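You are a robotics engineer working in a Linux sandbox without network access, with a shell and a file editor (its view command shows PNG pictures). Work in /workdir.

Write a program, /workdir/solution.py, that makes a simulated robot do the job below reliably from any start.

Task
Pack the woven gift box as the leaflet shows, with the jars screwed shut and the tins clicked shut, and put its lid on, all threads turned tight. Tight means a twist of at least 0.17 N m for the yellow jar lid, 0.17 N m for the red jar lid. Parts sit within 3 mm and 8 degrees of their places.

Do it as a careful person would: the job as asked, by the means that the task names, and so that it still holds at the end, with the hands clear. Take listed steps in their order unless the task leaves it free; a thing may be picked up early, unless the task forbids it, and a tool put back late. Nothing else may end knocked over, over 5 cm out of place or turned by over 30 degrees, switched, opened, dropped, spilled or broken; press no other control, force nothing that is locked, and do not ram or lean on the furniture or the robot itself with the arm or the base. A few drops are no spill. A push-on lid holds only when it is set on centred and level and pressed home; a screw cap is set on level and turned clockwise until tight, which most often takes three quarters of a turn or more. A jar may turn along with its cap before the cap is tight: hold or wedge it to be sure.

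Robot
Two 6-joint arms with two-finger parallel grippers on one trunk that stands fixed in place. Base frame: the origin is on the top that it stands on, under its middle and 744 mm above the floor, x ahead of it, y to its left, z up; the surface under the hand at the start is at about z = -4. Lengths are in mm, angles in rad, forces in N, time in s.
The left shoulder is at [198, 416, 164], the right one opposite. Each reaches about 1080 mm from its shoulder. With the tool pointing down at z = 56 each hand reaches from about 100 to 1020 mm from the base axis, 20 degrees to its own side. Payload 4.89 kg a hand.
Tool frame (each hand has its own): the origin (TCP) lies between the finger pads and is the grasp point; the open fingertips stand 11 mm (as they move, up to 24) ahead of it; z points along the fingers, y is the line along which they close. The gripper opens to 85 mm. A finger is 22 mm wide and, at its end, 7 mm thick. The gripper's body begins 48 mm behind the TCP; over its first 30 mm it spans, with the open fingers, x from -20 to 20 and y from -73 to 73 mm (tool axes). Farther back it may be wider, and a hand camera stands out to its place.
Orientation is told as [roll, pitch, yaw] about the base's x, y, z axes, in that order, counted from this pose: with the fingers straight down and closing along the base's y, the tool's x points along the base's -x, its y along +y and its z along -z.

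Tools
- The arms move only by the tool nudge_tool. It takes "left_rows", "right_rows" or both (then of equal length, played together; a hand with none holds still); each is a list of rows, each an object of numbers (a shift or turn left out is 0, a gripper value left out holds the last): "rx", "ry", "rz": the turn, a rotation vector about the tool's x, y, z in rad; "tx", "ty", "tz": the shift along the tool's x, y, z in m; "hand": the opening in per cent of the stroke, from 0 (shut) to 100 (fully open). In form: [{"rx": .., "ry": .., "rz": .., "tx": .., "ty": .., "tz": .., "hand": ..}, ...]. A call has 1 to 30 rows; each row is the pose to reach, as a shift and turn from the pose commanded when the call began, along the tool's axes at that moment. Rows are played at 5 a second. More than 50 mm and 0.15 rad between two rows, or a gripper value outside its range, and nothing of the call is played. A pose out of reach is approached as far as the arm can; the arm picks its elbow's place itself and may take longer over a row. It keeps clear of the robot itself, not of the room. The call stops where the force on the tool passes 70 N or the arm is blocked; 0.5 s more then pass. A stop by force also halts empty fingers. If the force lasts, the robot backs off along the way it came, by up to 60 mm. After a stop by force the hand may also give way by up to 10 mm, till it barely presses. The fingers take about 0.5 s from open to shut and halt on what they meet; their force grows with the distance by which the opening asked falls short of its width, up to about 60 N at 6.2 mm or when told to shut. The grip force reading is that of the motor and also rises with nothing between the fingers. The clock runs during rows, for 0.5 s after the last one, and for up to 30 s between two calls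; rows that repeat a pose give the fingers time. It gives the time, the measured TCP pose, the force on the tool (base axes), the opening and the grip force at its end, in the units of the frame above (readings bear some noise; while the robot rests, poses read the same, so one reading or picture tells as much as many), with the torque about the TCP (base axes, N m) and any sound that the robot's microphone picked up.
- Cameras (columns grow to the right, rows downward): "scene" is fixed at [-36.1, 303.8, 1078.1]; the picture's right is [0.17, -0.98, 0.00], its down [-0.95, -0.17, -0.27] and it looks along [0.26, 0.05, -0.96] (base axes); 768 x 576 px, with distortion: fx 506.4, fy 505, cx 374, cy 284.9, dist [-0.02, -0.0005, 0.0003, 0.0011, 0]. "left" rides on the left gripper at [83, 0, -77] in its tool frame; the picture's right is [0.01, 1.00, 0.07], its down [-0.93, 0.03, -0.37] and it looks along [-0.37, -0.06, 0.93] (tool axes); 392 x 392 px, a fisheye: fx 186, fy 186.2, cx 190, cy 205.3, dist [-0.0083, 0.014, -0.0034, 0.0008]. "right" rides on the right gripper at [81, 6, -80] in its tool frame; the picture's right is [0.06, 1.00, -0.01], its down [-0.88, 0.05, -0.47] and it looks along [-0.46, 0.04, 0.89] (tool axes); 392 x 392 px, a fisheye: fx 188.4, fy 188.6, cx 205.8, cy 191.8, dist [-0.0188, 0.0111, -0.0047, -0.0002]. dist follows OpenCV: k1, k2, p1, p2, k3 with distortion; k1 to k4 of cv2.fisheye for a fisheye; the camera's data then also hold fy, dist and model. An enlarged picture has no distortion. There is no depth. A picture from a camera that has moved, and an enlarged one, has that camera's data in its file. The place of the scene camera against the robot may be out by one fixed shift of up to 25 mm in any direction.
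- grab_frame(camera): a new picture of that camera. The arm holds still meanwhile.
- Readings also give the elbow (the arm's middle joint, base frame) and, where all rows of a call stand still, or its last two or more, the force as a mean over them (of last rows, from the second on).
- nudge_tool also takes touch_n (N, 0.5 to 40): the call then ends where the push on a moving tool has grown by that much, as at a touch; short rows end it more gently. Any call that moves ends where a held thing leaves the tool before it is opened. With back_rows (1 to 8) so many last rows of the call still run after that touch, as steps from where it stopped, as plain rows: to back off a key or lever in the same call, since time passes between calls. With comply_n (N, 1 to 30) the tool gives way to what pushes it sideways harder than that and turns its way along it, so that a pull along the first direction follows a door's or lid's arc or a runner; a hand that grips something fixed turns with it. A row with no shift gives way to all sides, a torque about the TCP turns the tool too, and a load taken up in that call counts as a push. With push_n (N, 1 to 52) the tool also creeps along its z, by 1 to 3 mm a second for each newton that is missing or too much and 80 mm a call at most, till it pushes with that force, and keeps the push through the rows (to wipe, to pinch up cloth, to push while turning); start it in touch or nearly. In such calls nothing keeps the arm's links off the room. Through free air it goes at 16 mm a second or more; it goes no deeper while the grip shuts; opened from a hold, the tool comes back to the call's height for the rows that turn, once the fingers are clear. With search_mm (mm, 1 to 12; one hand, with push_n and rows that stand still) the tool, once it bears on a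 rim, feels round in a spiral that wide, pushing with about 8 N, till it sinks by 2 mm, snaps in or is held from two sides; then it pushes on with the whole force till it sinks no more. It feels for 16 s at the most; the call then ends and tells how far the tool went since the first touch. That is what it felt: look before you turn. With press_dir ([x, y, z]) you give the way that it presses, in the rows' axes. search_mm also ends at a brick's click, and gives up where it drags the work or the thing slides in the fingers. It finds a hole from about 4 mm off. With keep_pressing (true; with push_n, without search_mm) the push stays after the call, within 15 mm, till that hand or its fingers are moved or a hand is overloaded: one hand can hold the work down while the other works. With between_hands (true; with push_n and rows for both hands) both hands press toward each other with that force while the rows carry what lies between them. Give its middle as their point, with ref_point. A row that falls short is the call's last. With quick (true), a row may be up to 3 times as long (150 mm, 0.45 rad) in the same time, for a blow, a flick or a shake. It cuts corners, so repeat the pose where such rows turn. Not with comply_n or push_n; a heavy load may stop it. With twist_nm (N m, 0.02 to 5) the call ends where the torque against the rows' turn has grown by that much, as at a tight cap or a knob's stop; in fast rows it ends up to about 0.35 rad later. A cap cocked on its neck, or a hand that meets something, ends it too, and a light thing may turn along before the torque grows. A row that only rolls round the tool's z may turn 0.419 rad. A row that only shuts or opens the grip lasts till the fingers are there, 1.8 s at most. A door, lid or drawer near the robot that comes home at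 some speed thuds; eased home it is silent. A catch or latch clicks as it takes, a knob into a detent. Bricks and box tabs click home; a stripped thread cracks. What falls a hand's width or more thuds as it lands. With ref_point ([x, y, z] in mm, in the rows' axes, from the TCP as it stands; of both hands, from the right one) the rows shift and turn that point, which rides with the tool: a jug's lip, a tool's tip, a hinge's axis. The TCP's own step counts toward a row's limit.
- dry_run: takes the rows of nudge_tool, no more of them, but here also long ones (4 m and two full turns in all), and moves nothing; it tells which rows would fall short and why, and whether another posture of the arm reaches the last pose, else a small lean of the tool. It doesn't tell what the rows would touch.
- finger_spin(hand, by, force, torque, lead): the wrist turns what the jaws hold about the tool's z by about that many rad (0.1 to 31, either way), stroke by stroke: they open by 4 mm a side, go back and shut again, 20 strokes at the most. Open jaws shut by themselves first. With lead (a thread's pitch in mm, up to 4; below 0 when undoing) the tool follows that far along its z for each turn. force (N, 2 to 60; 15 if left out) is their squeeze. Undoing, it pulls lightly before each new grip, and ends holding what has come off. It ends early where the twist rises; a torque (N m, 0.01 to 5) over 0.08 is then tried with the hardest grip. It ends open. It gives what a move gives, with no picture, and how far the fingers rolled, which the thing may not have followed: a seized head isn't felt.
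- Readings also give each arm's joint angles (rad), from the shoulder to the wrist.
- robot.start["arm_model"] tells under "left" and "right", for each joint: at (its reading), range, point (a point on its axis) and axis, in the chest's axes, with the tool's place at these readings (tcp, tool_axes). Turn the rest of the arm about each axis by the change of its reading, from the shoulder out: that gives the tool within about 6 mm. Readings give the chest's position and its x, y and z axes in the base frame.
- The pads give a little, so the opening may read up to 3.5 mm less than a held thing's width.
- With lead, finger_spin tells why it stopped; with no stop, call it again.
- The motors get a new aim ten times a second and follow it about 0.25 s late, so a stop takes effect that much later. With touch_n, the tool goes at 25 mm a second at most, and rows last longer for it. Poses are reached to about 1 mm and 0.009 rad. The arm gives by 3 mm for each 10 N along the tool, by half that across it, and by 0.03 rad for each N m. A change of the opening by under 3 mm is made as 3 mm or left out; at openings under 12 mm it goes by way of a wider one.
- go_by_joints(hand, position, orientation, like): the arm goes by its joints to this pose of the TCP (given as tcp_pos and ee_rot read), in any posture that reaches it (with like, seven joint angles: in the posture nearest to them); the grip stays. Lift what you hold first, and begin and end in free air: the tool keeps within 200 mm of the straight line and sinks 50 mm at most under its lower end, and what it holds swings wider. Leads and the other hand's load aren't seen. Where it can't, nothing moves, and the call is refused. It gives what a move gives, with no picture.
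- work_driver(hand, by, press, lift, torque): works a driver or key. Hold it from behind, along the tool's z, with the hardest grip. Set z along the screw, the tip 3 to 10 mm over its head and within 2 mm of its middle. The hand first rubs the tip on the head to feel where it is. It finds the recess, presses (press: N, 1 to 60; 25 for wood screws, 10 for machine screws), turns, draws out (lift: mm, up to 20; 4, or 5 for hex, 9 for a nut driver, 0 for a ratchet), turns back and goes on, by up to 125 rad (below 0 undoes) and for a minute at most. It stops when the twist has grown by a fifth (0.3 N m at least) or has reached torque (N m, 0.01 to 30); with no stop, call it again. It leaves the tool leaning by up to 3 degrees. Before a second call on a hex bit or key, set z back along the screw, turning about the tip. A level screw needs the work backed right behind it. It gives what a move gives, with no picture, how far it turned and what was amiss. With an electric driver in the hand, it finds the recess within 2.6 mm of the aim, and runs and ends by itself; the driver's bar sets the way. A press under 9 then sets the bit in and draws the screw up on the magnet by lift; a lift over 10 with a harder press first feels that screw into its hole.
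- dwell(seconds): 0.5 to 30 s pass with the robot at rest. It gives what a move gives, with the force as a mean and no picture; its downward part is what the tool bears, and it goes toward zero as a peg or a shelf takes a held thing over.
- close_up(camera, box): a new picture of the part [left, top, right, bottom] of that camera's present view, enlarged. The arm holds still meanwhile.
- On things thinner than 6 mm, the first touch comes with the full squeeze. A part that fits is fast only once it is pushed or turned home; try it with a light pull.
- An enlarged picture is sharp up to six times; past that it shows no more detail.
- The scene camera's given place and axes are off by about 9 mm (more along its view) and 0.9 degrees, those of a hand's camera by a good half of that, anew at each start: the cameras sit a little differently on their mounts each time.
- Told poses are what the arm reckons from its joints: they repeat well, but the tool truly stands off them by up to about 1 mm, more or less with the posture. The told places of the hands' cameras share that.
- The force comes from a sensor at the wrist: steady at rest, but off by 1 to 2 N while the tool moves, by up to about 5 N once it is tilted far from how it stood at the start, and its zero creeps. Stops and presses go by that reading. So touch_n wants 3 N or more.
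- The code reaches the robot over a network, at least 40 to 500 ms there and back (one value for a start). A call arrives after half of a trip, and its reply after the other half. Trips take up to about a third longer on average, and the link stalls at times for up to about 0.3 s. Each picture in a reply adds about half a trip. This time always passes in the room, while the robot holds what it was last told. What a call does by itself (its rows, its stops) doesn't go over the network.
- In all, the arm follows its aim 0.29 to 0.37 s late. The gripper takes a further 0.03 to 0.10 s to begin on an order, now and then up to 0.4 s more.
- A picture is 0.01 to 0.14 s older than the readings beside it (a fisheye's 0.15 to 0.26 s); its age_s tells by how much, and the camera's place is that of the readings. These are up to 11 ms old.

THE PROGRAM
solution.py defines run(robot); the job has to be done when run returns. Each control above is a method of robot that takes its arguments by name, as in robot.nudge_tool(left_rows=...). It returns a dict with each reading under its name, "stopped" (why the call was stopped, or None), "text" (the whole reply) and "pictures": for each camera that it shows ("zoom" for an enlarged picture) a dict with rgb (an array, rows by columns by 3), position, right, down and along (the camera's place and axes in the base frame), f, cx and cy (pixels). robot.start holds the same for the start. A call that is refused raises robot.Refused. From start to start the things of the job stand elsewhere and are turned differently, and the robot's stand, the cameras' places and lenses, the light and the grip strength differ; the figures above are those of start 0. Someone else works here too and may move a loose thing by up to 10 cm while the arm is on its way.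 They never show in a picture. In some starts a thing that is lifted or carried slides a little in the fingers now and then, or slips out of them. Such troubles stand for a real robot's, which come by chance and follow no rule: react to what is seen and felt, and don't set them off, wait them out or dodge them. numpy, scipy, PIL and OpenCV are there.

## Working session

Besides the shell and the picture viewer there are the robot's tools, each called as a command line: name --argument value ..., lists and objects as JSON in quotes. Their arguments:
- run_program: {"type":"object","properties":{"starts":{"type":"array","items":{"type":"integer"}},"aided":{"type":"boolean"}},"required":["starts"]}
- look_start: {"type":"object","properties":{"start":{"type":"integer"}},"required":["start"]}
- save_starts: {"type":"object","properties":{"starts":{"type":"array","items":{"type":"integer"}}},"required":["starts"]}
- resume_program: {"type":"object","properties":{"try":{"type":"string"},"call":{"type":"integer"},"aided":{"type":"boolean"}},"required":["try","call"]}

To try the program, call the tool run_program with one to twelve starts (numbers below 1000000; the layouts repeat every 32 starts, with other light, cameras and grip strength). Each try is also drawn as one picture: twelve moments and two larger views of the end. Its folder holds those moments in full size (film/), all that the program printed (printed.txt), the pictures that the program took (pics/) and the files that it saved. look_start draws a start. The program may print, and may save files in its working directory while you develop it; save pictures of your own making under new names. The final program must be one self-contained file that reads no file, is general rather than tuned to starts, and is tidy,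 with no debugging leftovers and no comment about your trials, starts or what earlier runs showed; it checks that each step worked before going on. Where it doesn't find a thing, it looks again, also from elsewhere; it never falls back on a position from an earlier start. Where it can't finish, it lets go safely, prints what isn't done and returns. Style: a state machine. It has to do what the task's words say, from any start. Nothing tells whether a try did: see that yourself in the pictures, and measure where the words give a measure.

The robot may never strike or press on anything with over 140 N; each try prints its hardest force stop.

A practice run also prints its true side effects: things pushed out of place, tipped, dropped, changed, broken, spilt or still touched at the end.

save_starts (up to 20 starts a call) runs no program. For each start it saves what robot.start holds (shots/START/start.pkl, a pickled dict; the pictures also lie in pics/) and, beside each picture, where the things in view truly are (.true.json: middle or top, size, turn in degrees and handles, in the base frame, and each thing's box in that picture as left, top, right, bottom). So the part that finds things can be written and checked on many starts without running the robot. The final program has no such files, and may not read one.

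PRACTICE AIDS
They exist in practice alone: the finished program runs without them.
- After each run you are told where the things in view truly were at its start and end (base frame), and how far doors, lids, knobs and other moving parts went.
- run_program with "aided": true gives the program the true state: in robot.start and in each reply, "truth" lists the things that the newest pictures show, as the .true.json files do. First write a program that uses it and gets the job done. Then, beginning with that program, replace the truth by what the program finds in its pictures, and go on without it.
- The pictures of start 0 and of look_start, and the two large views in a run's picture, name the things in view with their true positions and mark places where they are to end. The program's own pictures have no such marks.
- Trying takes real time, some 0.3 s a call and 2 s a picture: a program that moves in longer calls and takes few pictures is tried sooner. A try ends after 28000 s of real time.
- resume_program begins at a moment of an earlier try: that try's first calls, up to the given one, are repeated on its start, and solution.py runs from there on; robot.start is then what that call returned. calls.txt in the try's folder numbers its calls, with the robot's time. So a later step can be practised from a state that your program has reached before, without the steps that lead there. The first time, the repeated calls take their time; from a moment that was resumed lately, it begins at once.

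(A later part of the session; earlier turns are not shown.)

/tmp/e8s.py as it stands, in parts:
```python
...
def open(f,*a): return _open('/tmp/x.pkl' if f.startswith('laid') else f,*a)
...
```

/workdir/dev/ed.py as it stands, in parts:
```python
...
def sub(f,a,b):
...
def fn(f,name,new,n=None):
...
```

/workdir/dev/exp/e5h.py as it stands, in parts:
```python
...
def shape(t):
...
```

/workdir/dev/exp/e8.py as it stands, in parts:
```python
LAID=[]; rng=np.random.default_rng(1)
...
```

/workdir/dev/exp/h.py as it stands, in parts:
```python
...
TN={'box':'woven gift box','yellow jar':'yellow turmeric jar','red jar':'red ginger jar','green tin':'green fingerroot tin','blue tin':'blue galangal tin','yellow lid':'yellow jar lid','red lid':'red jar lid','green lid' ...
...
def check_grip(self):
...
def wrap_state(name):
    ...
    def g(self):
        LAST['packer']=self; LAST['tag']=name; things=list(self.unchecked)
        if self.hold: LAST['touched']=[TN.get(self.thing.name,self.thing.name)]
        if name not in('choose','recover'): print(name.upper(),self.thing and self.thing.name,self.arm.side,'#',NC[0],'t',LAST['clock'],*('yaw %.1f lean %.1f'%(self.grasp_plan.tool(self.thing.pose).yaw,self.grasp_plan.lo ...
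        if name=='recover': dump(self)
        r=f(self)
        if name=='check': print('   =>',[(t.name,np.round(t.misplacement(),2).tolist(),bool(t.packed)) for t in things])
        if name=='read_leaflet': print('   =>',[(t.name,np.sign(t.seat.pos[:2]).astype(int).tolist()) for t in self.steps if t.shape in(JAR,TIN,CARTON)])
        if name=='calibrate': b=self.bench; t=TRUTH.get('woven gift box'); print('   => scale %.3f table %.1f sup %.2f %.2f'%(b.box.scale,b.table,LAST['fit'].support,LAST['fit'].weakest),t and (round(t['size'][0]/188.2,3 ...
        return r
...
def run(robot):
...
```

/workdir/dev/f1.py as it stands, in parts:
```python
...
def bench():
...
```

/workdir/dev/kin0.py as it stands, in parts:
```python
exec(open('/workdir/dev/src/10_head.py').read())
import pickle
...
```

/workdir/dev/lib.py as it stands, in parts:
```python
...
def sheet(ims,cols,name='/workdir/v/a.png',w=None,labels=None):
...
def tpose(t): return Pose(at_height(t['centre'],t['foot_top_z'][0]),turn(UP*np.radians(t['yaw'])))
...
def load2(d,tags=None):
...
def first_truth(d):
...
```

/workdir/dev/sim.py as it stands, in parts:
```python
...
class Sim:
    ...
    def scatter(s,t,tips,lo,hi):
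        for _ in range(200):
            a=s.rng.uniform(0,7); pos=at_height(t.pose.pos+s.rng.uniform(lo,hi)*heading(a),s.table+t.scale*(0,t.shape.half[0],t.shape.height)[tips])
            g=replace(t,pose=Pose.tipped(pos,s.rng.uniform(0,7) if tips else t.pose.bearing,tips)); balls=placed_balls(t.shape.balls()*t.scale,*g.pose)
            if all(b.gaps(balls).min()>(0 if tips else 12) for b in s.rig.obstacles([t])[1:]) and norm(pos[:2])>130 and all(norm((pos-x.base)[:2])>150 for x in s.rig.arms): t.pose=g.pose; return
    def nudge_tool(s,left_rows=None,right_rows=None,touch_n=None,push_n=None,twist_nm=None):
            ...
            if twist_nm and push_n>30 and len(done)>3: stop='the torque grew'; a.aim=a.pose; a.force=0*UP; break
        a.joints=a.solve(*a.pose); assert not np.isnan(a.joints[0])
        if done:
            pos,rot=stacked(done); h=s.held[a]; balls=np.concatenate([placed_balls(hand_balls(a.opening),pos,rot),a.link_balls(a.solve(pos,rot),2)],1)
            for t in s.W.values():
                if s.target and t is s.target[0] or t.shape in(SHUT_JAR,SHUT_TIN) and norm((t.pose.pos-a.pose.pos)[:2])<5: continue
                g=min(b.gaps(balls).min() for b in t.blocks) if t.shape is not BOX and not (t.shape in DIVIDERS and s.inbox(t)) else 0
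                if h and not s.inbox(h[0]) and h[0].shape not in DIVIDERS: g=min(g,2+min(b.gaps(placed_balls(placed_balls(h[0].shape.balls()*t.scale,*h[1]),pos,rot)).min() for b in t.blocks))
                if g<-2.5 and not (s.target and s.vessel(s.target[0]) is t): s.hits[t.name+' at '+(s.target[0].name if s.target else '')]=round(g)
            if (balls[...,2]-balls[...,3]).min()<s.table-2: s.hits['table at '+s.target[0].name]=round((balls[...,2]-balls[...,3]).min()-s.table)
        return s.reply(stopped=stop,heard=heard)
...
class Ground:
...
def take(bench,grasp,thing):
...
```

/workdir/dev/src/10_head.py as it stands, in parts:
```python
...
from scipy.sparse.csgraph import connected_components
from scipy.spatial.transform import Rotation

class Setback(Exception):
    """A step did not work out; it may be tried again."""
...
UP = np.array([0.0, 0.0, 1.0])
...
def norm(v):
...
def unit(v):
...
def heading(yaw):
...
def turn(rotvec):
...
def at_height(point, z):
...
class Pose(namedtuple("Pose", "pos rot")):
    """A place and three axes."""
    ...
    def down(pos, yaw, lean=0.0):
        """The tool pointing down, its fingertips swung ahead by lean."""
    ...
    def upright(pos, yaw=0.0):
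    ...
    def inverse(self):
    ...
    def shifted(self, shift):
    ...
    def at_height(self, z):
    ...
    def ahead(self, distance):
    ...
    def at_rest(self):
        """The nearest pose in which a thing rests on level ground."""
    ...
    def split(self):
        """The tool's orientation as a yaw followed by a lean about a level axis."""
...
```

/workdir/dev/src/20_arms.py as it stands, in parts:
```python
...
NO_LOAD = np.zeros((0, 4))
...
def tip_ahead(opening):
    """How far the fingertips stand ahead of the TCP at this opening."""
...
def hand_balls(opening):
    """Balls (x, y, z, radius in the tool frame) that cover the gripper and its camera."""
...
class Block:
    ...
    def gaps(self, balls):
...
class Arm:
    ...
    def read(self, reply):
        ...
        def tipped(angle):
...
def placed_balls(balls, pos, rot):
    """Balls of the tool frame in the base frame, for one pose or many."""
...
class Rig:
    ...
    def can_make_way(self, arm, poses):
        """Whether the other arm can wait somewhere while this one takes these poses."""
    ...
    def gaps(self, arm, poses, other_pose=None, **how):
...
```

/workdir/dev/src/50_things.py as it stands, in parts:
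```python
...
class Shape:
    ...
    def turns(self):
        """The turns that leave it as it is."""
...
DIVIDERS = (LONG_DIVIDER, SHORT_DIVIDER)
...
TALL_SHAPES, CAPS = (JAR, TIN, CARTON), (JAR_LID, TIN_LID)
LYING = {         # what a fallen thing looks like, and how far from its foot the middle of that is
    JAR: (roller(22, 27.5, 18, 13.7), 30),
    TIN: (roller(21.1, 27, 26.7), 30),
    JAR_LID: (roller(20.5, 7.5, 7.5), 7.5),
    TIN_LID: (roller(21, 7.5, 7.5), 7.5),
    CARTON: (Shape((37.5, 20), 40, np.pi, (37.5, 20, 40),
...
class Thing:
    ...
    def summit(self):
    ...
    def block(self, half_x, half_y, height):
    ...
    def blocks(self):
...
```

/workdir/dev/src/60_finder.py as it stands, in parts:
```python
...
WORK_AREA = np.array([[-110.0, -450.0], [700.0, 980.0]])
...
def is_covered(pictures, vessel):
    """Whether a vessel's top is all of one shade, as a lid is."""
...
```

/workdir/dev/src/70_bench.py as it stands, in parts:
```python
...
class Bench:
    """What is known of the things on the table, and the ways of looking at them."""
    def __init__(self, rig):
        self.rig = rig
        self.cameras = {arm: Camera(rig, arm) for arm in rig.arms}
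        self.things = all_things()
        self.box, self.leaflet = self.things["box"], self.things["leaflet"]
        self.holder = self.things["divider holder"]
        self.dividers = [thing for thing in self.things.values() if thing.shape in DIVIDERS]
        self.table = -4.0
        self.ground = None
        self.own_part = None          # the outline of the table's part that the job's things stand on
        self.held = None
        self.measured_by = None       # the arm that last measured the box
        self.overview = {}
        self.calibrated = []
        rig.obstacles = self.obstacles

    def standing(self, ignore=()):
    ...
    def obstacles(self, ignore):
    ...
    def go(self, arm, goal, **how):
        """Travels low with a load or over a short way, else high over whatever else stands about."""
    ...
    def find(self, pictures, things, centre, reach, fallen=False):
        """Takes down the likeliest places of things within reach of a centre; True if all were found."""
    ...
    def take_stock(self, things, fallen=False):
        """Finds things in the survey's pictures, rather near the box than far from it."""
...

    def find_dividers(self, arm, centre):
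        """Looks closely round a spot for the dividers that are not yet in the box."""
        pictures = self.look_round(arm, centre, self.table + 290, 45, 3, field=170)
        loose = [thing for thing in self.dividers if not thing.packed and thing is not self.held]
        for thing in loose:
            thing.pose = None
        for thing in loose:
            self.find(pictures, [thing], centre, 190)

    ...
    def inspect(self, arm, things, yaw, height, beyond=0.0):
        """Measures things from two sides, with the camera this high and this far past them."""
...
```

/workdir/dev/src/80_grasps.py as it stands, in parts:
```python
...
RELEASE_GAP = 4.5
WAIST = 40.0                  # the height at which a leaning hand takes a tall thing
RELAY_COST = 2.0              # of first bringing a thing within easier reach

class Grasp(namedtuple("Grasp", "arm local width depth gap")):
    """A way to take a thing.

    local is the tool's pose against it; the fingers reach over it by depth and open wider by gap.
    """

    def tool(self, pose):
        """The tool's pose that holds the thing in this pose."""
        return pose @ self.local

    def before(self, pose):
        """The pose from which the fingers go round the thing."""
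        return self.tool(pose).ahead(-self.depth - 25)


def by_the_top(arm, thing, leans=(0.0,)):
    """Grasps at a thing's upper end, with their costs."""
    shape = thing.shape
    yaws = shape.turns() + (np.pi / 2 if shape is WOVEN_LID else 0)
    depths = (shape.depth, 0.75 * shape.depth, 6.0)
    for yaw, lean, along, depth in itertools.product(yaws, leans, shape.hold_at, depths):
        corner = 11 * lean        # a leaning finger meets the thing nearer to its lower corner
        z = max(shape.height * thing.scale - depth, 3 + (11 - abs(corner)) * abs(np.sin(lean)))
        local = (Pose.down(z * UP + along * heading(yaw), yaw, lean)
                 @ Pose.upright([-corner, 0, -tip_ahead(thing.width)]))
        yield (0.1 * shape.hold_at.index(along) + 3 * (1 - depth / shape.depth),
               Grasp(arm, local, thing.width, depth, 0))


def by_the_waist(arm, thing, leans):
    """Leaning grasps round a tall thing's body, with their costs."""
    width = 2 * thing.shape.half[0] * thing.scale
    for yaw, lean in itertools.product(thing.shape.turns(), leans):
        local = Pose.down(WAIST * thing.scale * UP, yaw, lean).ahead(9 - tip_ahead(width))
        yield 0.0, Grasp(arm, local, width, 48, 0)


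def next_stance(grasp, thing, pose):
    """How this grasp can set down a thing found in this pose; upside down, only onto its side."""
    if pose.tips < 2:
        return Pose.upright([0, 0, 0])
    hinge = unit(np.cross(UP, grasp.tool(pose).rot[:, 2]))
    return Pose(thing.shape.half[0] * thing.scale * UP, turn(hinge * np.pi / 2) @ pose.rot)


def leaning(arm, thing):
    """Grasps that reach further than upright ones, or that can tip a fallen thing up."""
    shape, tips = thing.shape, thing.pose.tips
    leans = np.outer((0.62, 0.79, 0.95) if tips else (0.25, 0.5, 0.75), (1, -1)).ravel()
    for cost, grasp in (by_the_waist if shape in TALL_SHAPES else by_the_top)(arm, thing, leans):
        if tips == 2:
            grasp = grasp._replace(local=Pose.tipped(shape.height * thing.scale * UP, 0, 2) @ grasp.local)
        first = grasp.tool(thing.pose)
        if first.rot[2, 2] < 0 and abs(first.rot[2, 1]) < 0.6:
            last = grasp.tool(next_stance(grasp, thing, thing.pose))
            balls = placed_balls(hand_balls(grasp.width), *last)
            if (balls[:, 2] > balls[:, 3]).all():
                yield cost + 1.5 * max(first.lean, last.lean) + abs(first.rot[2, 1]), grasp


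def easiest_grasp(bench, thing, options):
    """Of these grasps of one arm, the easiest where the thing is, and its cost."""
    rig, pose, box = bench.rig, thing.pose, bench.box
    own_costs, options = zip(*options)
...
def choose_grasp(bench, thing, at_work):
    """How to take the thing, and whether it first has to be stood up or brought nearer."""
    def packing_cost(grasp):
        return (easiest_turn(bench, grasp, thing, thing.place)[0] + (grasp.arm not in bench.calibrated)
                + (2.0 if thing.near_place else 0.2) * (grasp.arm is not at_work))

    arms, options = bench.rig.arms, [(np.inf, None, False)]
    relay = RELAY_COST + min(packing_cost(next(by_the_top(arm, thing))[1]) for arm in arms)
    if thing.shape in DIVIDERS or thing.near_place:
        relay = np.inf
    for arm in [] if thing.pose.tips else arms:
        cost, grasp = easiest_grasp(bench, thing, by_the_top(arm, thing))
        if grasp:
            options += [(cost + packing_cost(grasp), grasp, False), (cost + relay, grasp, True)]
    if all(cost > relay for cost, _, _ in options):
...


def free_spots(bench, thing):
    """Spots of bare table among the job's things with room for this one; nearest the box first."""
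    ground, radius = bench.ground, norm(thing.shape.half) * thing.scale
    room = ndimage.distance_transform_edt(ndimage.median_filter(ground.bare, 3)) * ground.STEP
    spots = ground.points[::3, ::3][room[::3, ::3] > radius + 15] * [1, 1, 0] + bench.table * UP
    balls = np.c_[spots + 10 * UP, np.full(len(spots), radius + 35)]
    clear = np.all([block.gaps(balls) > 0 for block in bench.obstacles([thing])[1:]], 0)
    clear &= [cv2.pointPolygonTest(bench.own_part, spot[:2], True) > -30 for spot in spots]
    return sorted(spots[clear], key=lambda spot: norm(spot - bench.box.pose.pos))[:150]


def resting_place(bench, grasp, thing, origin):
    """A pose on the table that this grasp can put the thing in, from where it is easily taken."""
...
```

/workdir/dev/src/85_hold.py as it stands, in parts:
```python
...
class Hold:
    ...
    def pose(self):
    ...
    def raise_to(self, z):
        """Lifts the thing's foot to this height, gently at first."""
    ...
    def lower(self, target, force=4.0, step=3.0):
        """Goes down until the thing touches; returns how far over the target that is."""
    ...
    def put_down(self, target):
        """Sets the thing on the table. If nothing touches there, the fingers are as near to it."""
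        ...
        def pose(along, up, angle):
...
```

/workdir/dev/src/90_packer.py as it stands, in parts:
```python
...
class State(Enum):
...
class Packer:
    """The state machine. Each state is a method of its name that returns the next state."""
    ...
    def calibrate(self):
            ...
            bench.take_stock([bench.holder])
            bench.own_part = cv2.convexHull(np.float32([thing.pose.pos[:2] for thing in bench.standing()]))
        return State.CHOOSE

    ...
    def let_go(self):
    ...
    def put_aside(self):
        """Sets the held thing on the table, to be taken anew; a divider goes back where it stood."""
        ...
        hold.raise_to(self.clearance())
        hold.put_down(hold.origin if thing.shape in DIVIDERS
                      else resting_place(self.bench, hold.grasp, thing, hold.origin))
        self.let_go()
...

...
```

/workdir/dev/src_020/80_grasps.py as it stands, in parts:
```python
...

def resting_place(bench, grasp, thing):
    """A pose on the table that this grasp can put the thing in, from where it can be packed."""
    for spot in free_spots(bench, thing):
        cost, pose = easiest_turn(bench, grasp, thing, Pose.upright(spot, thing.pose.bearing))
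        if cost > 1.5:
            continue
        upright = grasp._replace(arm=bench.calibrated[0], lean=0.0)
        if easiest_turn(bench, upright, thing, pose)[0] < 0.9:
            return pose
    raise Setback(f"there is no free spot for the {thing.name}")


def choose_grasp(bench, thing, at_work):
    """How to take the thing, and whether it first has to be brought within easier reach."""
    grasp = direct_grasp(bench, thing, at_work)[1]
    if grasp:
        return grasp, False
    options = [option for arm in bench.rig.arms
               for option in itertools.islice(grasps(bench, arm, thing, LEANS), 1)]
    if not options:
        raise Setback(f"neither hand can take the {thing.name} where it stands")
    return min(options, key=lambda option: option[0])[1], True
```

```bash
cd /workdir && sed -n '/^class Rig/,/    def feel/p' dev/src/20_arms.py
```

```text
class Rig:
    """Moves the two arms, clear of each other and of the obstacles that it is told of."""

    def __init__(self, robot):
        self.robot = robot
        self.arms = [Arm(side, robot.start) for side in ("left", "right")]
        self.obstacles = lambda ignore: []
        self.sounds = []

    def other(self, arm):
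        return self.arms[arm is self.arms[0]]

    def call(self, control, **arguments):
        try:
            reply = getattr(self.robot, control)(**arguments)
        except self.robot.Refused as refusal:
            raise Setback(f"{control} was refused: {refusal}") from refusal
        if "left_tcp_pos" in reply:
            for arm in self.arms:
                arm.read(reply)
        if reply.get("heard"):
            self.sounds.append(str(reply["heard"]))
        return reply

    def heard(self, *words):
        return any(word in sound for sound in self.sounds for word in words)

    # -- clearance

    def each_gap(self, arm, poses, opening=None, load=None, ignore=()):
        """For each pose the gaps to the arm itself and to each obstacle; -inf out of reach."""
        pos, rot = stacked(poses)
        joints = arm.solve(pos, rot)
        reached = ~np.isnan(joints[:, 0])
        blocks = self.obstacles(ignore)
        gaps = np.full((len(poses), 3 + len(blocks)), -np.inf)
        if not reached.any():
            return gaps
        joints = joints[reached]
        tool = np.vstack([hand_balls(arm.opening if opening is None else opening),
                          arm.load if load is None else load])
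        hand = placed_balls(tool, pos[reached], rot[reached])
        balls = np.concatenate([hand, arm.link_balls(joints, 2)], 1)
        starts, ends = arm.links(joints)
        wrist = np.concatenate([hand, arm.link_balls(joints, 5)], 1)
        found = [capsule_gaps(balls, *TRUNK).min((1, 2)),
                 capsule_gaps(wrist, starts[:, :3], ends[:, :3], LINK_RADII[:3]).min((1, 2)) - 8,
                 capsule_gaps(hand, starts[:, 4:5], ends[:, 4:5], LINK_RADII[4:5]).min((1, 2)) - 8]
        gaps[reached] = np.stack(found + [block.gaps(balls).min(1) for block in blocks], 1)
        return gaps

    def own_gaps(self, arm, poses, **how):
        return self.each_gap(arm, poses, **how).min(1)

    def strain(self, arm, poses, least=0.0, **how):
        """How cramped each pose is: near 0 with room all round, inf where it cannot be taken."""
        gaps = self.each_gap(arm, poses, **how)
        gaps[:, :3] = (gaps[:, :3] - 6) / 2
        free = (gaps[:, :3].min(1) > 0) & (gaps[:, 3:].min(1) > least)
        pos, rot = stacked(poses)
        joints = arm.solve(pos, rot)
        spare = np.nan_to_num(np.minimum(joints - JOINT_LOW, JOINT_HIGH - joints))
        wrist = np.concatenate([placed_balls(hand_balls(0.0), pos, rot), arm.link_balls(joints, 5)], 1)
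        to_other = (norm((wrist[..., :3] - self.other(arm).base)[..., :2]) - wrist[..., 3]).min(1)
        strain = (np.exp(-np.maximum(gaps, -20) / 6).sum(1) + np.exp(-spare / 0.1).sum(1)
                  + np.exp((150 - to_other) / 35))
        for barred in arm.barred:
            strain += (np.exp(-norm(pos - barred.pos) / 60)
                       + [3 * np.exp(-barred.apart(pose) / 40) for pose in poses])
        return np.where(free, strain, np.inf)

    def can_make_way(self, arm, poses):
        """Whether the other arm can wait somewhere while this one takes these poses."""
        return any(self.mutual_gaps(arm, poses, park).min() > CLOSEST + 4
                   for park in [None] + self.parks(self.other(arm)))

    def mutual_gaps(self, arm, poses, other_pose=None):
        """For each pose the gap to the other arm, as it stands or at the given pose."""
        other = self.other(arm)
        other_joints = other.joints if other_pose is None else other.solve(*other_pose)
        other_hand = placed_balls(np.vstack([hand_balls(other.opening), other.load]),
                                  *(other_pose or other.pose))
        pos, rot = stacked(poses)
        balls = np.concatenate([placed_balls(np.vstack([hand_balls(arm.opening), arm.load]), pos, rot),
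                                arm.link_balls(arm.solve(pos, rot), 1)], 1)
        links = capsule_gaps(balls, *other.links(other_joints), LINK_RADII).min((1, 2))
        hands = norm(balls[..., None, :3] - other_hand[:, :3]) - balls[..., None, 3] - other_hand[:, 3]
        return np.nan_to_num(np.minimum(links, hands.min((1, 2))) - 8, nan=-np.inf)

    def gaps(self, arm, poses, other_pose=None, **how):
        return np.minimum(self.own_gaps(arm, poses, **how), self.mutual_gaps(arm, poses, other_pose) - CLOSEST)

    def parks(self, arm):
        """Poses in which an idle arm may wait, the nearest first."""
        here = arm.polar(arm.pose)[0]
        order = sorted(PARKS, key=lambda park: abs(park[0] - here) + park[2] / 200)
        return [Pose.down(arm.polar_point(*park), arm.mirror * park[0]) for park in order]

    def plan(self, arm, goal, height, other_pose=None):
        """A way to goal that swings over at this height or more; None if there is none."""
        start = arm.aim
        ends = self.gaps(arm, [start, goal], other_pose)
        if ends[1] < -25:
            return None
        best, room = (-np.inf, None), min(15.0 + 5 * len(arm.barred), 35)
        for rise, bulge in itertools.product((0, 30, 60, 110, 190), (0, 70, -70, 160)):
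            first, last = (end.at_height(max(end.pos[2], min(start.pos[2], goal.pos[2]) + rise))
                           for end in (start, goal))
            way = ((straight(start, first) if first.pos[2] > start.pos[2] else [])
                   + swept(arm, first, last, height, bulge)
                   + (straight(last, goal) if last.pos[2] > goal.pos[2] else []))
            places, gaps = stacked(way)[0][:, :2], self.gaps(arm, way, other_pose)
            wanted = np.minimum.reduce([np.full(len(way), room)] + [
                max(gap, -300) - 3 + 0.05 * norm(places - end.pos[:2]) for gap, end in zip(ends, (start, goal))])
            spare = (gaps - wanted).min()
            if spare >= 0:
                return way
            if spare > best[0] and (gaps > np.minimum(wanted, 2)).all():
                best = (spare, way)
        return best[1]

    def plan_both(self, arm, goal, height, then):
        """A way for the other arm to make room, which may be empty, and then one to goal; or None."""
        other = self.other(arm)
        options = [(min(self.mutual_gaps(arm, [goal, *then], park).min(), ROOMY), park)
                   for park in [None] + self.parks(other)]
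        for gap, park in sorted(options, key=lambda option: -np.round(option[0] / 5)):
            if gap < CLOSEST or park and self.mutual_gaps(arm, [arm.aim], park)[0] < CLOSEST:
                continue
            way = self.plan(arm, goal, height, park)
            aside = self.plan(other, park, CRUISE) if way and park else []
            if way and aside is not None:
                return aside, way
        return None

    # -- motion

    def follow(self, arm, poses, opening=None, rest=0, **options):
        """Plays poses as rows. Returns why that was stopped, or None."""
        poses = list(poses) + [poses[-1]] * rest
        while poses:
            part, poses, start = poses[:30], poses[30:], arm.aim
            rows = []
            for pose in part:
                values = np.r_[start.to_local(pose.pos) / 1000, turn_vector(start.rot.T @ pose.rot)]
                rows.append(dict(zip(("tx", "ty", "tz", "rx", "ry", "rz"), values.tolist())))
                if opening is not None:
                    rows[-1]["hand"] = float(np.clip(100 * opening / STROKE, 0, 100))
            stopped = self.call("nudge_tool", **{arm.side + "_rows": rows}, **options)["stopped"]
            if stopped:
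                self.forget_aim(arm)
                if "left the tool" not in stopped:
                    return stopped
                if len(arm.load):
                    raise Slipped("it slipped out of the fingers")
                poses = part[np.argmin([pose.apart(arm.aim) for pose in part]):] + poses
            elif "push_n" in options:
                crept = part[-1].to_local(arm.pose.pos - 0.4 * arm.force)[2]
                arm.aim = part[-1].ahead(crept)
            else:
                self.update_aim(arm, start, part[-1])
                if norm(arm.pose.pos - part[-1].pos) > 8:
                    return "the rows fell short"
        return None

    @staticmethod
    def forget_aim(arm):
        """Takes the commanded pose anew from the readings and from how the arm gives."""
        give = arm.pose.rot @ ((arm.force @ arm.pose.rot) * [0.15, 0.15, 0.3])
        arm.aim = arm.pose.shifted(-give if norm(arm.force) > 3 else 0.0)
        arm.aim_samples = [1, 1]

    @staticmethod
    def update_aim(arm, start, goal):
        """Readings scatter round the commanded pose, so their running mean tells it best."""
        shift, spin = norm(goal.pos - start.pos), norm(turn_vector(start.rot.T @ goal.rot))
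        misses = [arm.pose.pos - goal.pos, turn_vector(arm.pose.rot @ goal.rot.T)]
        if shift > 120:
            arm.aim_samples[0] = min(arm.aim_samples[0], 2)
        for i, (moved, scatter) in enumerate(((shift > 1.5, 1.3), (spin > 0.02, 0.014))):
            if norm(arm.force) > 6:
                misses[i] = np.zeros(3)
            elif np.abs(misses[i]).max() > scatter:
                arm.aim_samples[i] = 1
            elif moved:
                arm.aim_samples[i] = min(arm.aim_samples[i] + 1, 12)
                misses[i] /= arm.aim_samples[i]
            else:
                misses[i] = np.zeros(3)
        arm.aim = Pose(goal.pos + misses[0], turn(misses[1]) @ goal.rot)

    def arrive(self, arm, way, **how):
        """Follows a way through free air and checks that its end was reached."""
        stopped = self.follow(arm, way, **how)
        miss = turn_vector(arm.pose.rot @ way[-1].rot.T)
        if stopped or norm(arm.pose.pos - way[-1].pos) > 6 or norm(miss) > 0.04:
            arm.barred.append(way[-1])
            raise Setback(f"the {arm.side} arm fell short of {np.round(way[-1].pos)} ({stopped})")

    def move(self, arm, goal, step=44.0, **how):
        self.arrive(arm, straight(arm.aim, goal, step), **how)

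    def travel(self, arm, goal, height, then=(), **how):
        """Goes to goal over the things on the table, with room for the poses that are to follow."""
        other = self.other(arm)
        if np.isnan(arm.solve(*goal)[0]):
            raise Setback(f"the {arm.side} arm does not reach {np.round(goal.pos)}")
        ways = self.plan_both(arm, goal, height, then)
        for remedy, moved in ((self.edge_away, arm), (self.edge_away, other), (self.withdraw, arm)):
            if not ways:
                remedy(moved)
                ways = self.plan_both(arm, goal, min(height, goal.pos[2]), then)
        if not ways:
            arm.barred.append(goal)
            raise Setback(f"the {arm.side} arm has no free way to {np.round(goal.pos)}")
        if ways[0]:
            self.arrive(other, ways[0])
        self.arrive(arm, ways[1], **how)

    def edge_away(self, arm):
        """Works an arm out of a tight spot, each step the one that gains the most room."""
        steps = [(18 * unit(np.array(shift)), 0.1 * spin)
                 for *shift, spin in itertools.product((0, 1, -1), repeat=4)]
        way = [arm.aim]
        for _ in range(14):
            options = [way[-1].shifted(shift).turned(spin) for shift, spin in steps]
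            gaps = self.gaps(arm, options)
            if gaps[0] > ROOMY or gaps.max() < gaps[0] + 1:
                break
            way.append(options[gaps.argmax()])
        self.arrive(arm, way)

    def withdraw(self, arm):
        """Takes an arm back to its own side, so that the other one is free to move."""
        way = next(filter(None, (self.plan(arm, park, arm.aim.pos[2]) for park in self.parks(arm))), None)
        if way:
            self.arrive(arm, way)

    def feel(self, arm, goal, force, step=3.0):
```

```bash
cd /workdir && cat > /tmp/e.py <<'EOF'
exec(open('/workdir/dev/ed.py').read())
F='80_grasps.py'
sub(F,'''class Grasp(namedtuple("Grasp", "arm local width depth gap")):
    """A way to take a thing.

    local is the tool's pose against it; the fingers reach over it by depth and open wider by gap.
''','''class Grasp(namedtuple("Grasp", "arm local width depth gap stance", defaults=(0, Pose.upright([0, 0, 0])))):
    """A way to take a thing.

    local is the tool's pose against it; the fingers reach over it by depth and open wider by gap.
    stance is how the thing is set down from it.
''')
sub(F,'WAIST = 40.0                  # the height at which a leaning hand takes a tall thing','WAISTS = (40.0, 28.0, 14.0)   # the heights at which a leaning hand takes a tall thing')
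fn(F,'by_the_waist','''def by_the_waist(arm, thing, leans):
    """Leaning grasps round a tall thing's body, with their costs."""
    width = 2 * thing.shape.half[0] * thing.scale
    for yaw, lean, waist in itertools.product(thing.shape.turns(), leans, WAISTS):
        local = Pose.down(waist * thing.scale * UP, yaw, lean).ahead(9 - tip_ahead(width))
        yield 0.02 * (WAISTS[0] - waist), Grasp(arm, local, width, 48)
''')
sub(F,"Grasp(arm, local, thing.width, depth, 0))","Grasp(arm, local, thing.width, depth))")
fn(F,'next_stance','''def tipped_up(tool, thing):
    """How the tool can stand a thing up; one that is upside down it can only bring onto its side."""
    if thing.pose.tips < 2:
        return Pose.upright([0, 0, 0])
    hinge = unit(np.cross(UP, tool.rot[:, 2]))
    return Pose(thing.shape.half[0] * thing.scale * UP, turn(hinge * np.pi / 2) @ thing.pose.rot)
''')
fn(F,'leaning','''def leaning(arm, thing):
    """Grasps that reach further than upright ones, or take a fallen thing: to stand it up, or as it lies."""
    tall, tips = thing.shape in TALL_SHAPES, thing.pose.tips
    leans = [(0.25, 0.5, 0.75), (0.62, 0.79, 0.95) + tall * (1.25, 1.57, 1.9, 2.2), (0.01, 0.3, 0.62, 0.79, 0.95)]
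    for cost, grasp in (by_the_waist if tall else by_the_top)(arm, thing, np.outer(leans[tips], (1, -1)).flat):
        if tips == 2:
            grasp = grasp._replace(local=thing.stance(tips) @ grasp.local)
        first = grasp.tool(thing.pose)
        if first.rot[2, 2] > -0.4 or abs(first.rot[2, 1]) > 0.6:
            continue
        for stance, more in ((tipped_up(first, thing), 0), (thing.stance(tips), 1.5 * RELAY_COST)):
            last = grasp.tool(stance)
            balls = placed_balls(hand_balls(grasp.width), *last)
            if last.lean < 1.0 and (balls[:, 2] > balls[:, 3]).all():
                yield (cost + more + 1.5 * max(first.lean, last.lean) + abs(first.rot[2, 1]),
                       grasp._replace(stance=stance))
                break
''')
fn(F,'free_spots','''def free_spots(bench, thing):
    """Spots among the job's things with room for this one; nearest the box first."""
    radius = norm(thing.shape.half) * thing.scale
    spots = bench.ground.points[::3, ::3][bench.room[::3, ::3] > radius + 15]
    balls = np.c_[spots + 10 * UP, np.full(len(spots), radius + 35 * (radius < 50))]
    clear = np.all([block.gaps(balls) > 0 for block in bench.obstacles([thing])[1:]], 0)
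    return sorted(spots[clear], key=lambda spot: norm(spot - bench.box.pose.pos))[:150]
''')
fn(F,'resting_place','''def resting_place(bench, grasp, thing):
    """A pose on the table that this grasp can put the thing in, from where it is easily taken."""
    def strain(way, poses):
        how = dict(opening=way.width + RELEASE_GAP, load=NO_LOAD, ignore=[thing])
        return (rig.strain(way.arm, [way.tool(pose) for pose in poses], least=-1, **how)
                + rig.strain(way.arm, [way.before(pose).shifted(30 * UP) for pose in poses], **how))

    rig, best, stance = bench.rig, (np.inf, None), grasp.stance
    ways = leaning(grasp.arm, replace(thing, pose=stance)) if stance.tips else by_the_top(bench.calibrated[0], thing)
    next_grasp = min(ways, key=lambda way: way[0])[1]
    for spot in free_spots(bench, thing):
        detour = norm(spot - bench.box.pose.pos) / 500
        if detour + 0.2 > best[0]:
            break
        poses = [Pose.upright(spot, yaw) @ stance for yaw in np.arange(12) * np.pi / 6]
        later = 0.5 * strain(next_grasp, poses)
        costs = detour + strain(grasp, poses) + (later if stance.tips else later.min())
        if costs.min() < best[0] and rig.can_make_way(grasp.arm, [grasp.tool(poses[costs.argmin()])]):
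            best = (costs.min(), poses[costs.argmin()])
    if best[1] is None:
        raise Setback(f"there is no free spot for the {thing.name}")
    return best[1]
''')
sub(F,"if thing.shape in DIVIDERS or thing.near_place:","if thing.shape in DIVIDERS or thing.near_place or not free_spots(bench, thing):")
sub('90_packer.py','''        hold.put_down(hold.origin if thing.shape in DIVIDERS
                      else resting_place(self.bench, hold.grasp, thing, hold.origin))''','''        hold.put_down(hold.origin if thing.shape in DIVIDERS else resting_place(self.bench, hold.grasp, thing))''')
sub('90_packer.py',"            bench.own_part = cv2.convexHull(np.float32([thing.pose.pos[:2] for thing in bench.standing()]))\n","            bench.map_room()\n")
sub('70_bench.py',"        self.own_part = None          # the outline of the table's part that the job's things stand on\n","        self.room = None              # on the ground's grid, how far it is to anything foreign\n")
sub('70_bench.py','''    def find_dividers(''','''    def map_room(self):
        """The table is the job's own between its things; elsewhere it may end or be someone else's."""
        points, things = self.ground.points, self.standing([self.leaflet])
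        balls = np.dstack([points, np.full(points.shape[:2], 30)])
        known = np.any([thing.blocks[0].gaps(balls) < 0 for thing in things], 0)
        sides = ConvexHull([thing.pose.pos[:2] for thing in things + [self.leaflet]]).equations
        own = (points[..., :2] @ sides[:, :2].T + sides[:, 2]).max(-1) < 30
        bare = ndimage.median_filter(self.ground.bare | known, 3)
        self.room = own * ndimage.distance_transform_edt(bare) * Ground.STEP

    def find_dividers(''')
sub('70_bench.py','sides = ConvexHull','bounds = ConvexHull'); sub('70_bench.py','@ sides[:, :2].T + sides[:, 2]','@ bounds[:, :2].T + bounds[:, 2]')
sub('10_head.py','from scipy.spatial.transform','from scipy.spatial import ConvexHull\nfrom scipy.spatial.transform')
sub('/workdir/dev/sim.py','and norm(pos[:2])>130 and','and norm(pos[:2])>130 and pos[0]>-45 and')
sub('/workdir/dev/exp/h.py','self.grasp_plan[3:]','self.grasp_plan[3:5]')
EOF
python3 /tmp/e.py
cat > dev/p1.py <<'EOF'
"planning only: can a fallen thing be taken?"
import sys; __name__='x'; exec(open('/workdir/dev/sim.py').read()); __name__='__main__'
def test(seed):
    r=Sim(seed,0); out=Counter()
    with contextlib.redirect_stdout(io.StringIO()):
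        p=Packer(r); st=State.SURVEY
        while not p.steps: st=getattr(p,st.name.lower())()
    b=p.bench; ns=[]
    for t in p.steps:
        w=r.W[t.name]
        if t.shape in LYING:
            home=w.pose; ns.append(len(free_spots(b,t)))
            for i in range(3 if t.shape in TALL_SHAPES else 1):
                w.pose=home; r.scatter(w,2 if t.shape in CAPS else 1,5,60); t.pose=w.pose; k='tall' if t.shape in TALL_SHAPES else 'cap'
                try:
                    g,_=choose_grasp(b,t,p.arm); resting_place(b,g,t); out[k+' %d'%g.stance.tips]+=1
                except Setback as e:
                    balls=placed_balls(t.shape.balls()*t.scale,*t.pose); near=min((min(x.gaps(balls).min() for x in o.blocks),o.name) for o in b.standing([t]))
                    out[k+' FAIL']+=1; print(seed,t.name,str(e)[-22:],t.summit[:2].round(),'%.0f %s'%near,flush=True)
        w.pose=t.pose=t.place
    if min(ns)<25: print(seed,'spots',min(ns))
    return out
from multiprocessing import Pool
with Pool(2,maxtasksperchild=1) as pool: print(sum(pool.map(test,eval(sys.argv[1]),1),Counter()))
EOF
time python3 dev/p1.py 'range(32)'
```

```text
3 spots 11
7 purple carton n where it seems to be [613. 269.] 21 leaflet
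6 spots 17
8 spots 8
11 purple carton n where it seems to be [ 359. -116.] 15 woven lid
13 spots 18
16 red jar n where it seems to be [299.  32.] 5 box
16 spots 15
20 purple carton n where it seems to be [316. -63.] 2 box
21 spots 17
22 spots 20
26 spots 8
27 purple carton n where it seems to be [305. 108.] 4 box
29 purple carton n where it seems to be [167.  55.] 2 box
29 purple carton n where it seems to be [104.  -6.] 47 box
29 white carton n where it seems to be [ 275. -156.] 5 woven lid
30 spots 5
31 spots 7
Counter({'tall 0': 352, 'tall 1': 216, 'cap 1': 127, 'tall FAIL': 8, 'cap 2': 1})
real	8m20.214s
user	15m59.884s
sys	0m11.001s
```

```bash
cd /workdir && cat > dev/f4.py <<'EOF'
"free spots on real surveys (true poses)"
__name__='x'; exec(open('/workdir/dev/f1.py').read()); __name__='__main__'
def one(d):
    S,T,cams=load2(d,('survey',)); N,sc=first_truth(d); b=bench(); b.overview={0:S}
    b.table=N['woven gift box']['foot_top_z'][0]
    for k,t in b.things.items():
        if k!='leaflet' and t not in b.dividers: t.pose=tpose(N['long divider' if t is b.holder else TN.get(k,k)]).at_height(b.table); t.scale=sc
    b.take_stock([b.leaflet]); b.map_room(); sp=free_spots(b,b.things['yellow jar'])
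    g=b.ground; im=np.zeros(g.bare.shape+(3,),'uint8'); im[g.bare]=110; im[b.room>0]+=np.array([0,60,0],'uint8')
    balls=np.dstack([g.points+[0,0,5],np.zeros(g.bare.shape)])
    for t in b.standing(): im[t.blocks[0].gaps(balls)<0]=(200,120,0)
    for s in sp: im[tuple(((s[:2]-WORK_AREA[0])/8).round().astype(int))]=255
    return d.split('start')[-1]+':%d'%len(sp),cv2.resize(im[::-1,::-1],None,fx=1.6,fy=1.6,interpolation=cv2.INTER_NEAREST)
from multiprocessing import Pool
R=Pool(2).map(one,sorted(d for a in sys.argv[1:] for d in glob.glob('/workdir/runs/'+a) if os.path.exists(d+'/meta.pkl')),1)
R.sort(key=lambda r:int(r[0].split(':')[1])); print(*[r[0] for r in R]); sheet([r[1] for r in R[:9]],3,labels=[r[0] for r in R])
EOF
python3 dev/f4.py '017_*' '020_*' '024_*'
```

```text
104:8 127:8 8:8 3:14 6:17 16:17 109:19 13:19 22:20 108:22 12:22 11:29 14:29 110:31 123:32 18:38 20:38 115:42 19:43 17:45 105:46 106:46 9:46 10:48 15:52 7:53 96:55 100:63 4:63 5:69 101:70 5:70
```

View /workdir/v/a.png

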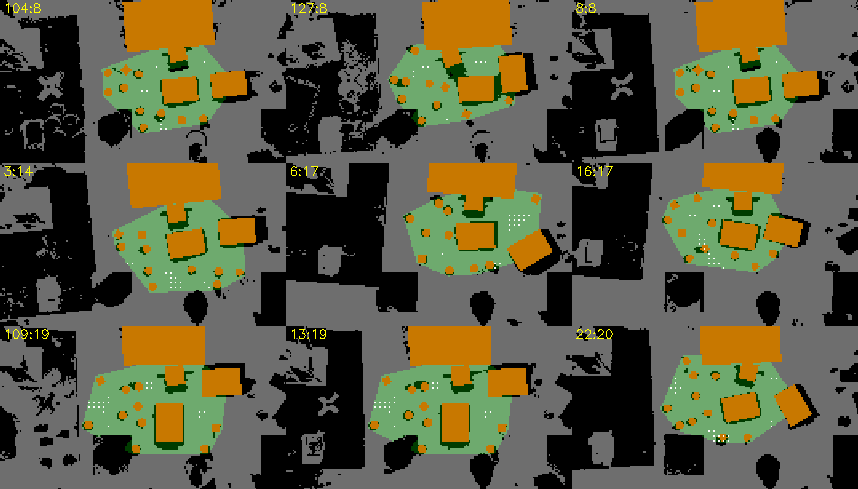

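```bash
cd /workdir && cat > /tmp/e.py <<'EOF'
exec(open('/workdir/dev/ed.py').read())
sub('80_grasps.py',"radius + 35 * (radius < 50)","radius + 22")
EOF
python3 /tmp/e.py; cat dev/exp/e8.py
```

```text
LAID=[]; rng=np.random.default_rng(1)
def lay_down(p,thing,look=True):
    b,rig=p.bench,p.rig; p.thing=thing
    opts=[easiest_grasp(b,thing,[(c+2*(a not in b.calibrated),g) for c,g in leaning(a,thing) if abs(g.local.lean-0.77)<0.03]) for a in rig.arms]
    cost,g=min(opts,key=lambda o:o[0]); print('LAY',thing.name,g and g.arm.side,cost,'#',NC[0]); LAST['tag']='lay'
    if not g: return
    arm=p.arm=g.arm; thing.failed=[0]; h=p.hold=take(b,g,thing); thing.failed=[]; h.check_grip(); h.raise_to(b.table+90)
    lean=np.sign(g.local.rot[2,0])*(np.pi/2-g.local.lean); best=(np.inf,None); rng=np.random.default_rng(NC[0])
    for spot in free_spots(b,thing)[:150:10]:
        poses=[Pose.down(spot,y,lean)@h.grip for y in np.arange(12)*np.pi/6+rng.random()]
        poses=[q.shifted(spot-q.ahead(36).pos).at_height(b.table+thing.shape.half[0]*thing.scale) for q in poses]
        c=rig.strain(arm,[h.tool_for(q) for q in poses],least=-9,opening=g.width+5)+rng.random(12)*0.3+(norm(spot-arm.base)>850)+0.5*rig.strain(arm,[h.tool_for(q).shifted(60*UP) for q in poses])
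        if c.min()<best[0]: best=(c.min(),poses[c.argmin()])
    t=best[1]; print('  to',t.pos,t.rot[:,2],best[0]); assert t.lean>1.5
    h.hover(t,t.pos[2]+30); print('  height',h.lower(t)); q=h.pose; p.let_go(); shoot(p,thing)
def shoot(p,thing):
    b,arm,t=p.bench,p.arm,thing.pose
    n=len(META); LAST['tag']='round'; b.look_round(arm,t.pos+rng.normal(size=3)*[30,30,0],b.table+280,80,5); m=len(META); LAST['tag']='lying'
    yaw=arm.pose.yaw
    for side in(-1,1):
        b.view(arm,thing.summit,at_height(thing.summit,b.table+215)+38*side*heading(yaw+np.pi/2),yaw); b.photo(arm,thing,25)
    LAID.append(dict(name=thing.name,pose=tuple(t),scale=thing.scale,round=list(range(n,m)),zooms=[m,m+1],table=b.table,truth=true_of(thing))); print('  true',true_of(thing),thing.summit)
    Dumper(open('laid%d.pkl'%(len(LAID)-1),'wb')).dump((p,LAID[-1]))
_m2=Bench.measure
Bench.measure=lambda self,pictures,thing,*a,**k: None if thing.pose.tips and BLIND else _m2(self,pictures,thing,*a,**k)
BLIND=True
def flip(p,thing):
    b=p.bench; p.thing=thing; F=Pose.tipped(thing.shape.height*thing.scale*UP,0,2); print('FLIP',thing.name,'#',NC[0]); LAST['tag']='flip'
    for stage in range(2):
        believed=(thing.pose@F).at_rest()
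        cost,g=min((easiest_grasp(b,replace(thing,pose=believed),[(c+(a not in b.calibrated),g) for c,g in leaning(a,replace(thing,pose=believed))]) for a in p.rig.arms if not setattr(b,'held',thing)),key=lambda o:o[0]); b.held=None
        if not g: raise Setback('no grasp')
        p.arm=g.arm
        if not stage: b.inspect(p.arm,[thing],g.tool(believed).yaw,b.table+215)
        thing.pose=(thing.pose@F).at_rest(); thing.failed=[0]; h=p.hold=take(b,g,thing); thing.failed=[]; h.check_grip(); p.put_aside()
        thing.pose=(thing.pose@F).at_rest(); shoot(p,thing)
    b.go(p.arm,Pose.down(thing.summit+47*UP,p.arm.pose.yaw),rest=3); b.photo(p.arm,thing)
def main(robot):
    p=Packer(robot); start=int(os.getcwd().split('start')[-1]) if 'start' in os.getcwd() else 0
    names=['yellow jar','red jar','green tin','yellow lid','red lid','green lid'] if start<16 else []
    _ps=plan_steps
    def ps(things,cells): return [t for t in _ps(things,cells) if t.name in names ]
    globals()['plan_steps']=ps
    _t=tighten
    def t2(bench,arm,jar):
        _t(bench,arm,jar); rig=bench.rig
        if jar.name=='red jar':
            print('  MARGIN'); rig.bear(arm,arm.pose,(18,36,52,52))
            for k in range(10): rig.follow(arm,[arm.aim@Pose.upright([0,0,0],0.025)],rest=3,push_n=52)
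            rig.bear(arm,arm.pose,(26,2,2))
    Packer.finish=lambda self:State.END
    if not names: Packer.read_leaflet=Packer.finish
    p.run()
    for n in ['yellow jar','red jar','green tin','blue tin','purple carton','white carton',('yellow lid','red lid')[start%2],('green lid','blue lid')[start//2%2]]:
        t=p.bench.things[n]
        if n in names or not t.pose: continue
        if n=='white carton': object.__setattr__(CARTON,'squeeze',(3.0,4.5,9.0)[start%3])
        try:
            (flip if 'lid' in n else lay_down)(p,t)
        except Setback as e:
            print('LAY:',e)
            try: p.let_go(); p.rig.move(p.arm,p.arm.aim.ahead(-60),step=10)
            except Setback as e: print(e)
```

```bash
cd /workdir && cat > dev/exp/e9.py <<'EOF'

BLIND=[False]
def lay_down(p,thing):
    b,rig=p.bench,p.rig; home=thing.pose
    opts=[easiest_grasp(b,thing,[(c+2*(a not in b.calibrated),g) for c,g in leaning(a,thing) if abs(g.local.lean-0.77)<0.03]) for a in rig.arms]
    cost,g=min(opts,key=lambda o:o[0]); print('LAY',thing.name,g and g.arm.side,cost)
    if not g: return
    rng=np.random.default_rng(int(abs(home.pos[1]))); lean=np.sign(g.local.rot[2,0])*(np.pi/2-g.local.lean); best=(np.inf,None); arm=g.arm
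    for _ in range(10):
        spot=home.pos+rng.uniform(10,60)*heading(rng.uniform(0,7))
        poses=[Pose.down(spot,y,lean)@g.local.inverse() for y in np.arange(12)*np.pi/6+rng.random()]
        poses=[q.shifted(spot-q.ahead(36).pos).at_height(b.table+thing.shape.half[0]*thing.scale) for q in poses]
        how=dict(opening=g.width+5,ignore=[thing])
        c=rig.strain(arm,[g.tool(q) for q in poses],least=2,**how)+rng.random(12)*0.5+0.5*rig.strain(arm,[g.before(q).shifted(30*UP) for q in poses],**how)
        c+=[np.inf*1 if min(k.gaps(placed_balls(thing.shape.balls()*thing.scale,*q)).min() for k in b.obstacles([thing])[1:])<8 or q.pos[0]<20 else 0 for q in poses]
        if c.min()<best[0]: best=(c.min(),poses[c.argmin()])
    t=best[1]
    if not t: return
    p.arm=arm; thing.failed=[0]
    try: h=p.hold=take(b,g,thing)
    finally: thing.failed=[]
    p.aside=True; h.check_grip(); h.raise_to(b.table+90); h.put_down(t); p.let_go(); print('  LAID',thing.summit,thing.pose.rot[:,2])
    b.go(arm,Pose.down(at_height(b.box.pose.pos,200),arm.pose.yaw) if 0 else arm.aim.shifted(60*UP)); thing.pose=home
_m2=Bench.measure
Bench.measure=lambda self,pictures,thing,*a,**k: None if thing.pose.tips and BLIND[0] else _m2(self,pictures,thing,*a,**k)
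def flip(p,thing):
    b=p.bench; F=Pose.tipped(thing.shape.height*thing.scale*UP,0,2); print('FLIP',thing.name); home=thing.pose
    for stage in range(2):
        believed=replace(thing,pose=(thing.pose@F).at_rest()); b.held=thing
        cost,g=min((easiest_grasp(b,believed,[(c+(a not in b.calibrated),g) for c,g in leaning(a,believed) if g.stance.tips<2]) for a in p.rig.arms),key=lambda o:o[0]); b.held=None
        if not g: return
        p.arm=g.arm
        if not stage: b.inspect(p.arm,[thing],g.tool(believed.pose).yaw,b.table+215)
        thing.pose=(thing.pose@F).at_rest(); thing.failed=[0]; BLIND[0]=True
        try: h=p.hold=take(b,g,thing); h.check_grip(); p.aside=True; p.put_aside()
        finally: thing.failed=[]; BLIND[0]=False; thing.pose=(thing.pose@F).at_rest()
    b.go(p.arm,p.arm.aim.shifted(60*UP)); thing.pose=Pose.upright(at_height(thing.pose.pos,b.table))
def main(robot):
    p=Packer(robot); start=int(os.getcwd().split('start')[-1]) if 'start' in os.getcwd() else int(robot.rng.integers(99))
    todo=[('yellow jar','red jar')[start%2],('green tin','blue tin')[start//2%2]]+[[('purple carton','white carton')[start//3%2]],[('yellow lid','red lid','green lid','blue lid')[start//3%4]],[]][start%3]
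    _g=Packer.grasp
    def grasp(self):
        t=self.thing
        if t.name not in todo: return _g(self)
        todo.remove(t.name); (flip if 'lid' in t.name else lay_down)(self,t); return State.CHOOSE
    Packer.grasp=grasp
    p.run()
EOF
V=1 python3 dev/sim.py 'range(48,60)' 0 dev/exp/e9.py | cut -c1-400 | sed -E "s/'lean [a-z ]+': [0-9]+,? ?//g"
```

```text
49 FAIL 515 cpu 13 {'aside yellow jar': 1, 'refused': 14}  {'GRASP: the right arm does not reach [260. 273. 135.]': 1, 'RECOVER: the right arm fell short of [252. 301. 102.] (the rows fell s': 1, 'RECOVER: the right arm fell short of [250. 308. 109.] (the rows fell s': 13} 
48 OK 1334 cpu 38 {'aside red jar': 1, 'aside green tin': 1, 'aside yellow lid': 4, 'aside red lid': 1} {'purple carton at red jar': -6, 'woven lid at green tin': -4}  
50 OK 1284 cpu 37 {'aside yellow jar': 1, 'aside blue tin': 1, 'aside blue lid': 4}   
51 OK 1129 cpu 25 {'aside yellow jar': 1, 'aside green tin': 1, 'aside red lid': 1}   
52 OK 1370 cpu 39 {'aside red jar': 1, 'aside green tin': 1, 'aside yellow lid': 4, 'aside green lid': 1}   
53 OK 1330 cpu 36 {'aside red jar': 1, 'aside blue tin': 1, 'aside yellow lid': 1, 'aside green lid': 4}   
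55 FAIL 336 cpu 6 {'refused': 15} {'woven lid at yellow jar': -4} {'GRASP: the left arm fell short of [ 284. -182.   76.] (the rows fell s': 1, 'RECOVER: the left arm fell short of [ 294. -189.   88.] (the rows fell': 1, 'RECOVER: the left arm fell short of [ 297. -191.   90.] (the rows fell': 13} 
54 OK 1198 cpu 26 {'aside red jar': 1, 'aside green tin': 1, 'aside blue lid': 1}   
57 OK 1307 cpu 27 {'aside red jar': 1, 'aside green tin': 1, 'aside blue lid': 1, 'aside purple carton': 1, 'aside white carton': 1} {'woven lid at green tin': -13}  
56 OK 1260 cpu 39 {'aside red jar': 1, 'aside blue tin': 1, 'aside blue lid': 1, 'aside white carton': 1}  {'GRASP: the right arm has no free way to [389. 378. 139.]': 1} 
58 OK 1052 cpu 23 {'aside yellow jar': 1, 'aside blue lid': 1}   
59 OK 1467 cpu 47 {'aside red jar': 1, 'aside green tin': 1, 'refused': 1, 'aside yellow lid': 4, 'aside green lid': 1, 'aside blue lid': 1}  {'GRASP: the fingers met something at the blue tin': 1} 
```

```bash
cd /workdir && python3 - <<'EOF'
s=open('/workdir/dev/sim.py').read()
s=s.replace("s.hits[t.name+' at '+(s.target[0].name if s.target else '')]=round(g)","s.hits[t.name+' at '+(s.target[0].name if s.target else '')+' in '+'<'.join(f.name for f in traceback.extract_stack()[-4:-10:-1] if f.name not in('arrive','go','g'))+(' hand' if min(b.gaps(balls).min() for b in t.blocks)<-2.5 else ' load')]=round(g)")
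open('/workdir/dev/sim.py','w').write(s)
EOF
V=1 python3 dev/sim.py '[48,57,55]' 0 dev/exp/e9.py | cut -c1-900 | sed -E "s/'(lean|aside) [a-z ]+': [0-9]+,? ?//g"
```

```text
57 OK 1307 cpu 29 {} {'woven lid at green tin in move<let_go<let_go<lay_down<grasp hand': -13}  
55 FAIL 336 cpu 6 {'refused': 15} {'woven lid at yellow jar in move<let_go<let_go<lay_down<grasp hand': -4, 'woven lid at yellow jar in move<recover<run<main hand': -4} {'GRASP: the left arm fell short of [ 284. -182.   76.] (the rows fell s': 1, 'RECOVER: the left arm fell short of [ 294. -189.   88.] (the rows fell': 1, 'RECOVER: the left arm fell short of [ 297. -191.   90.] (the rows fell': 13} 
48 OK 1334 cpu 39 {} {'purple carton at red jar in move<let_go<let_go<put_aside hand': -6, 'woven lid at green tin in move<let_go<let_go<lay_down<grasp hand': -4}  
```

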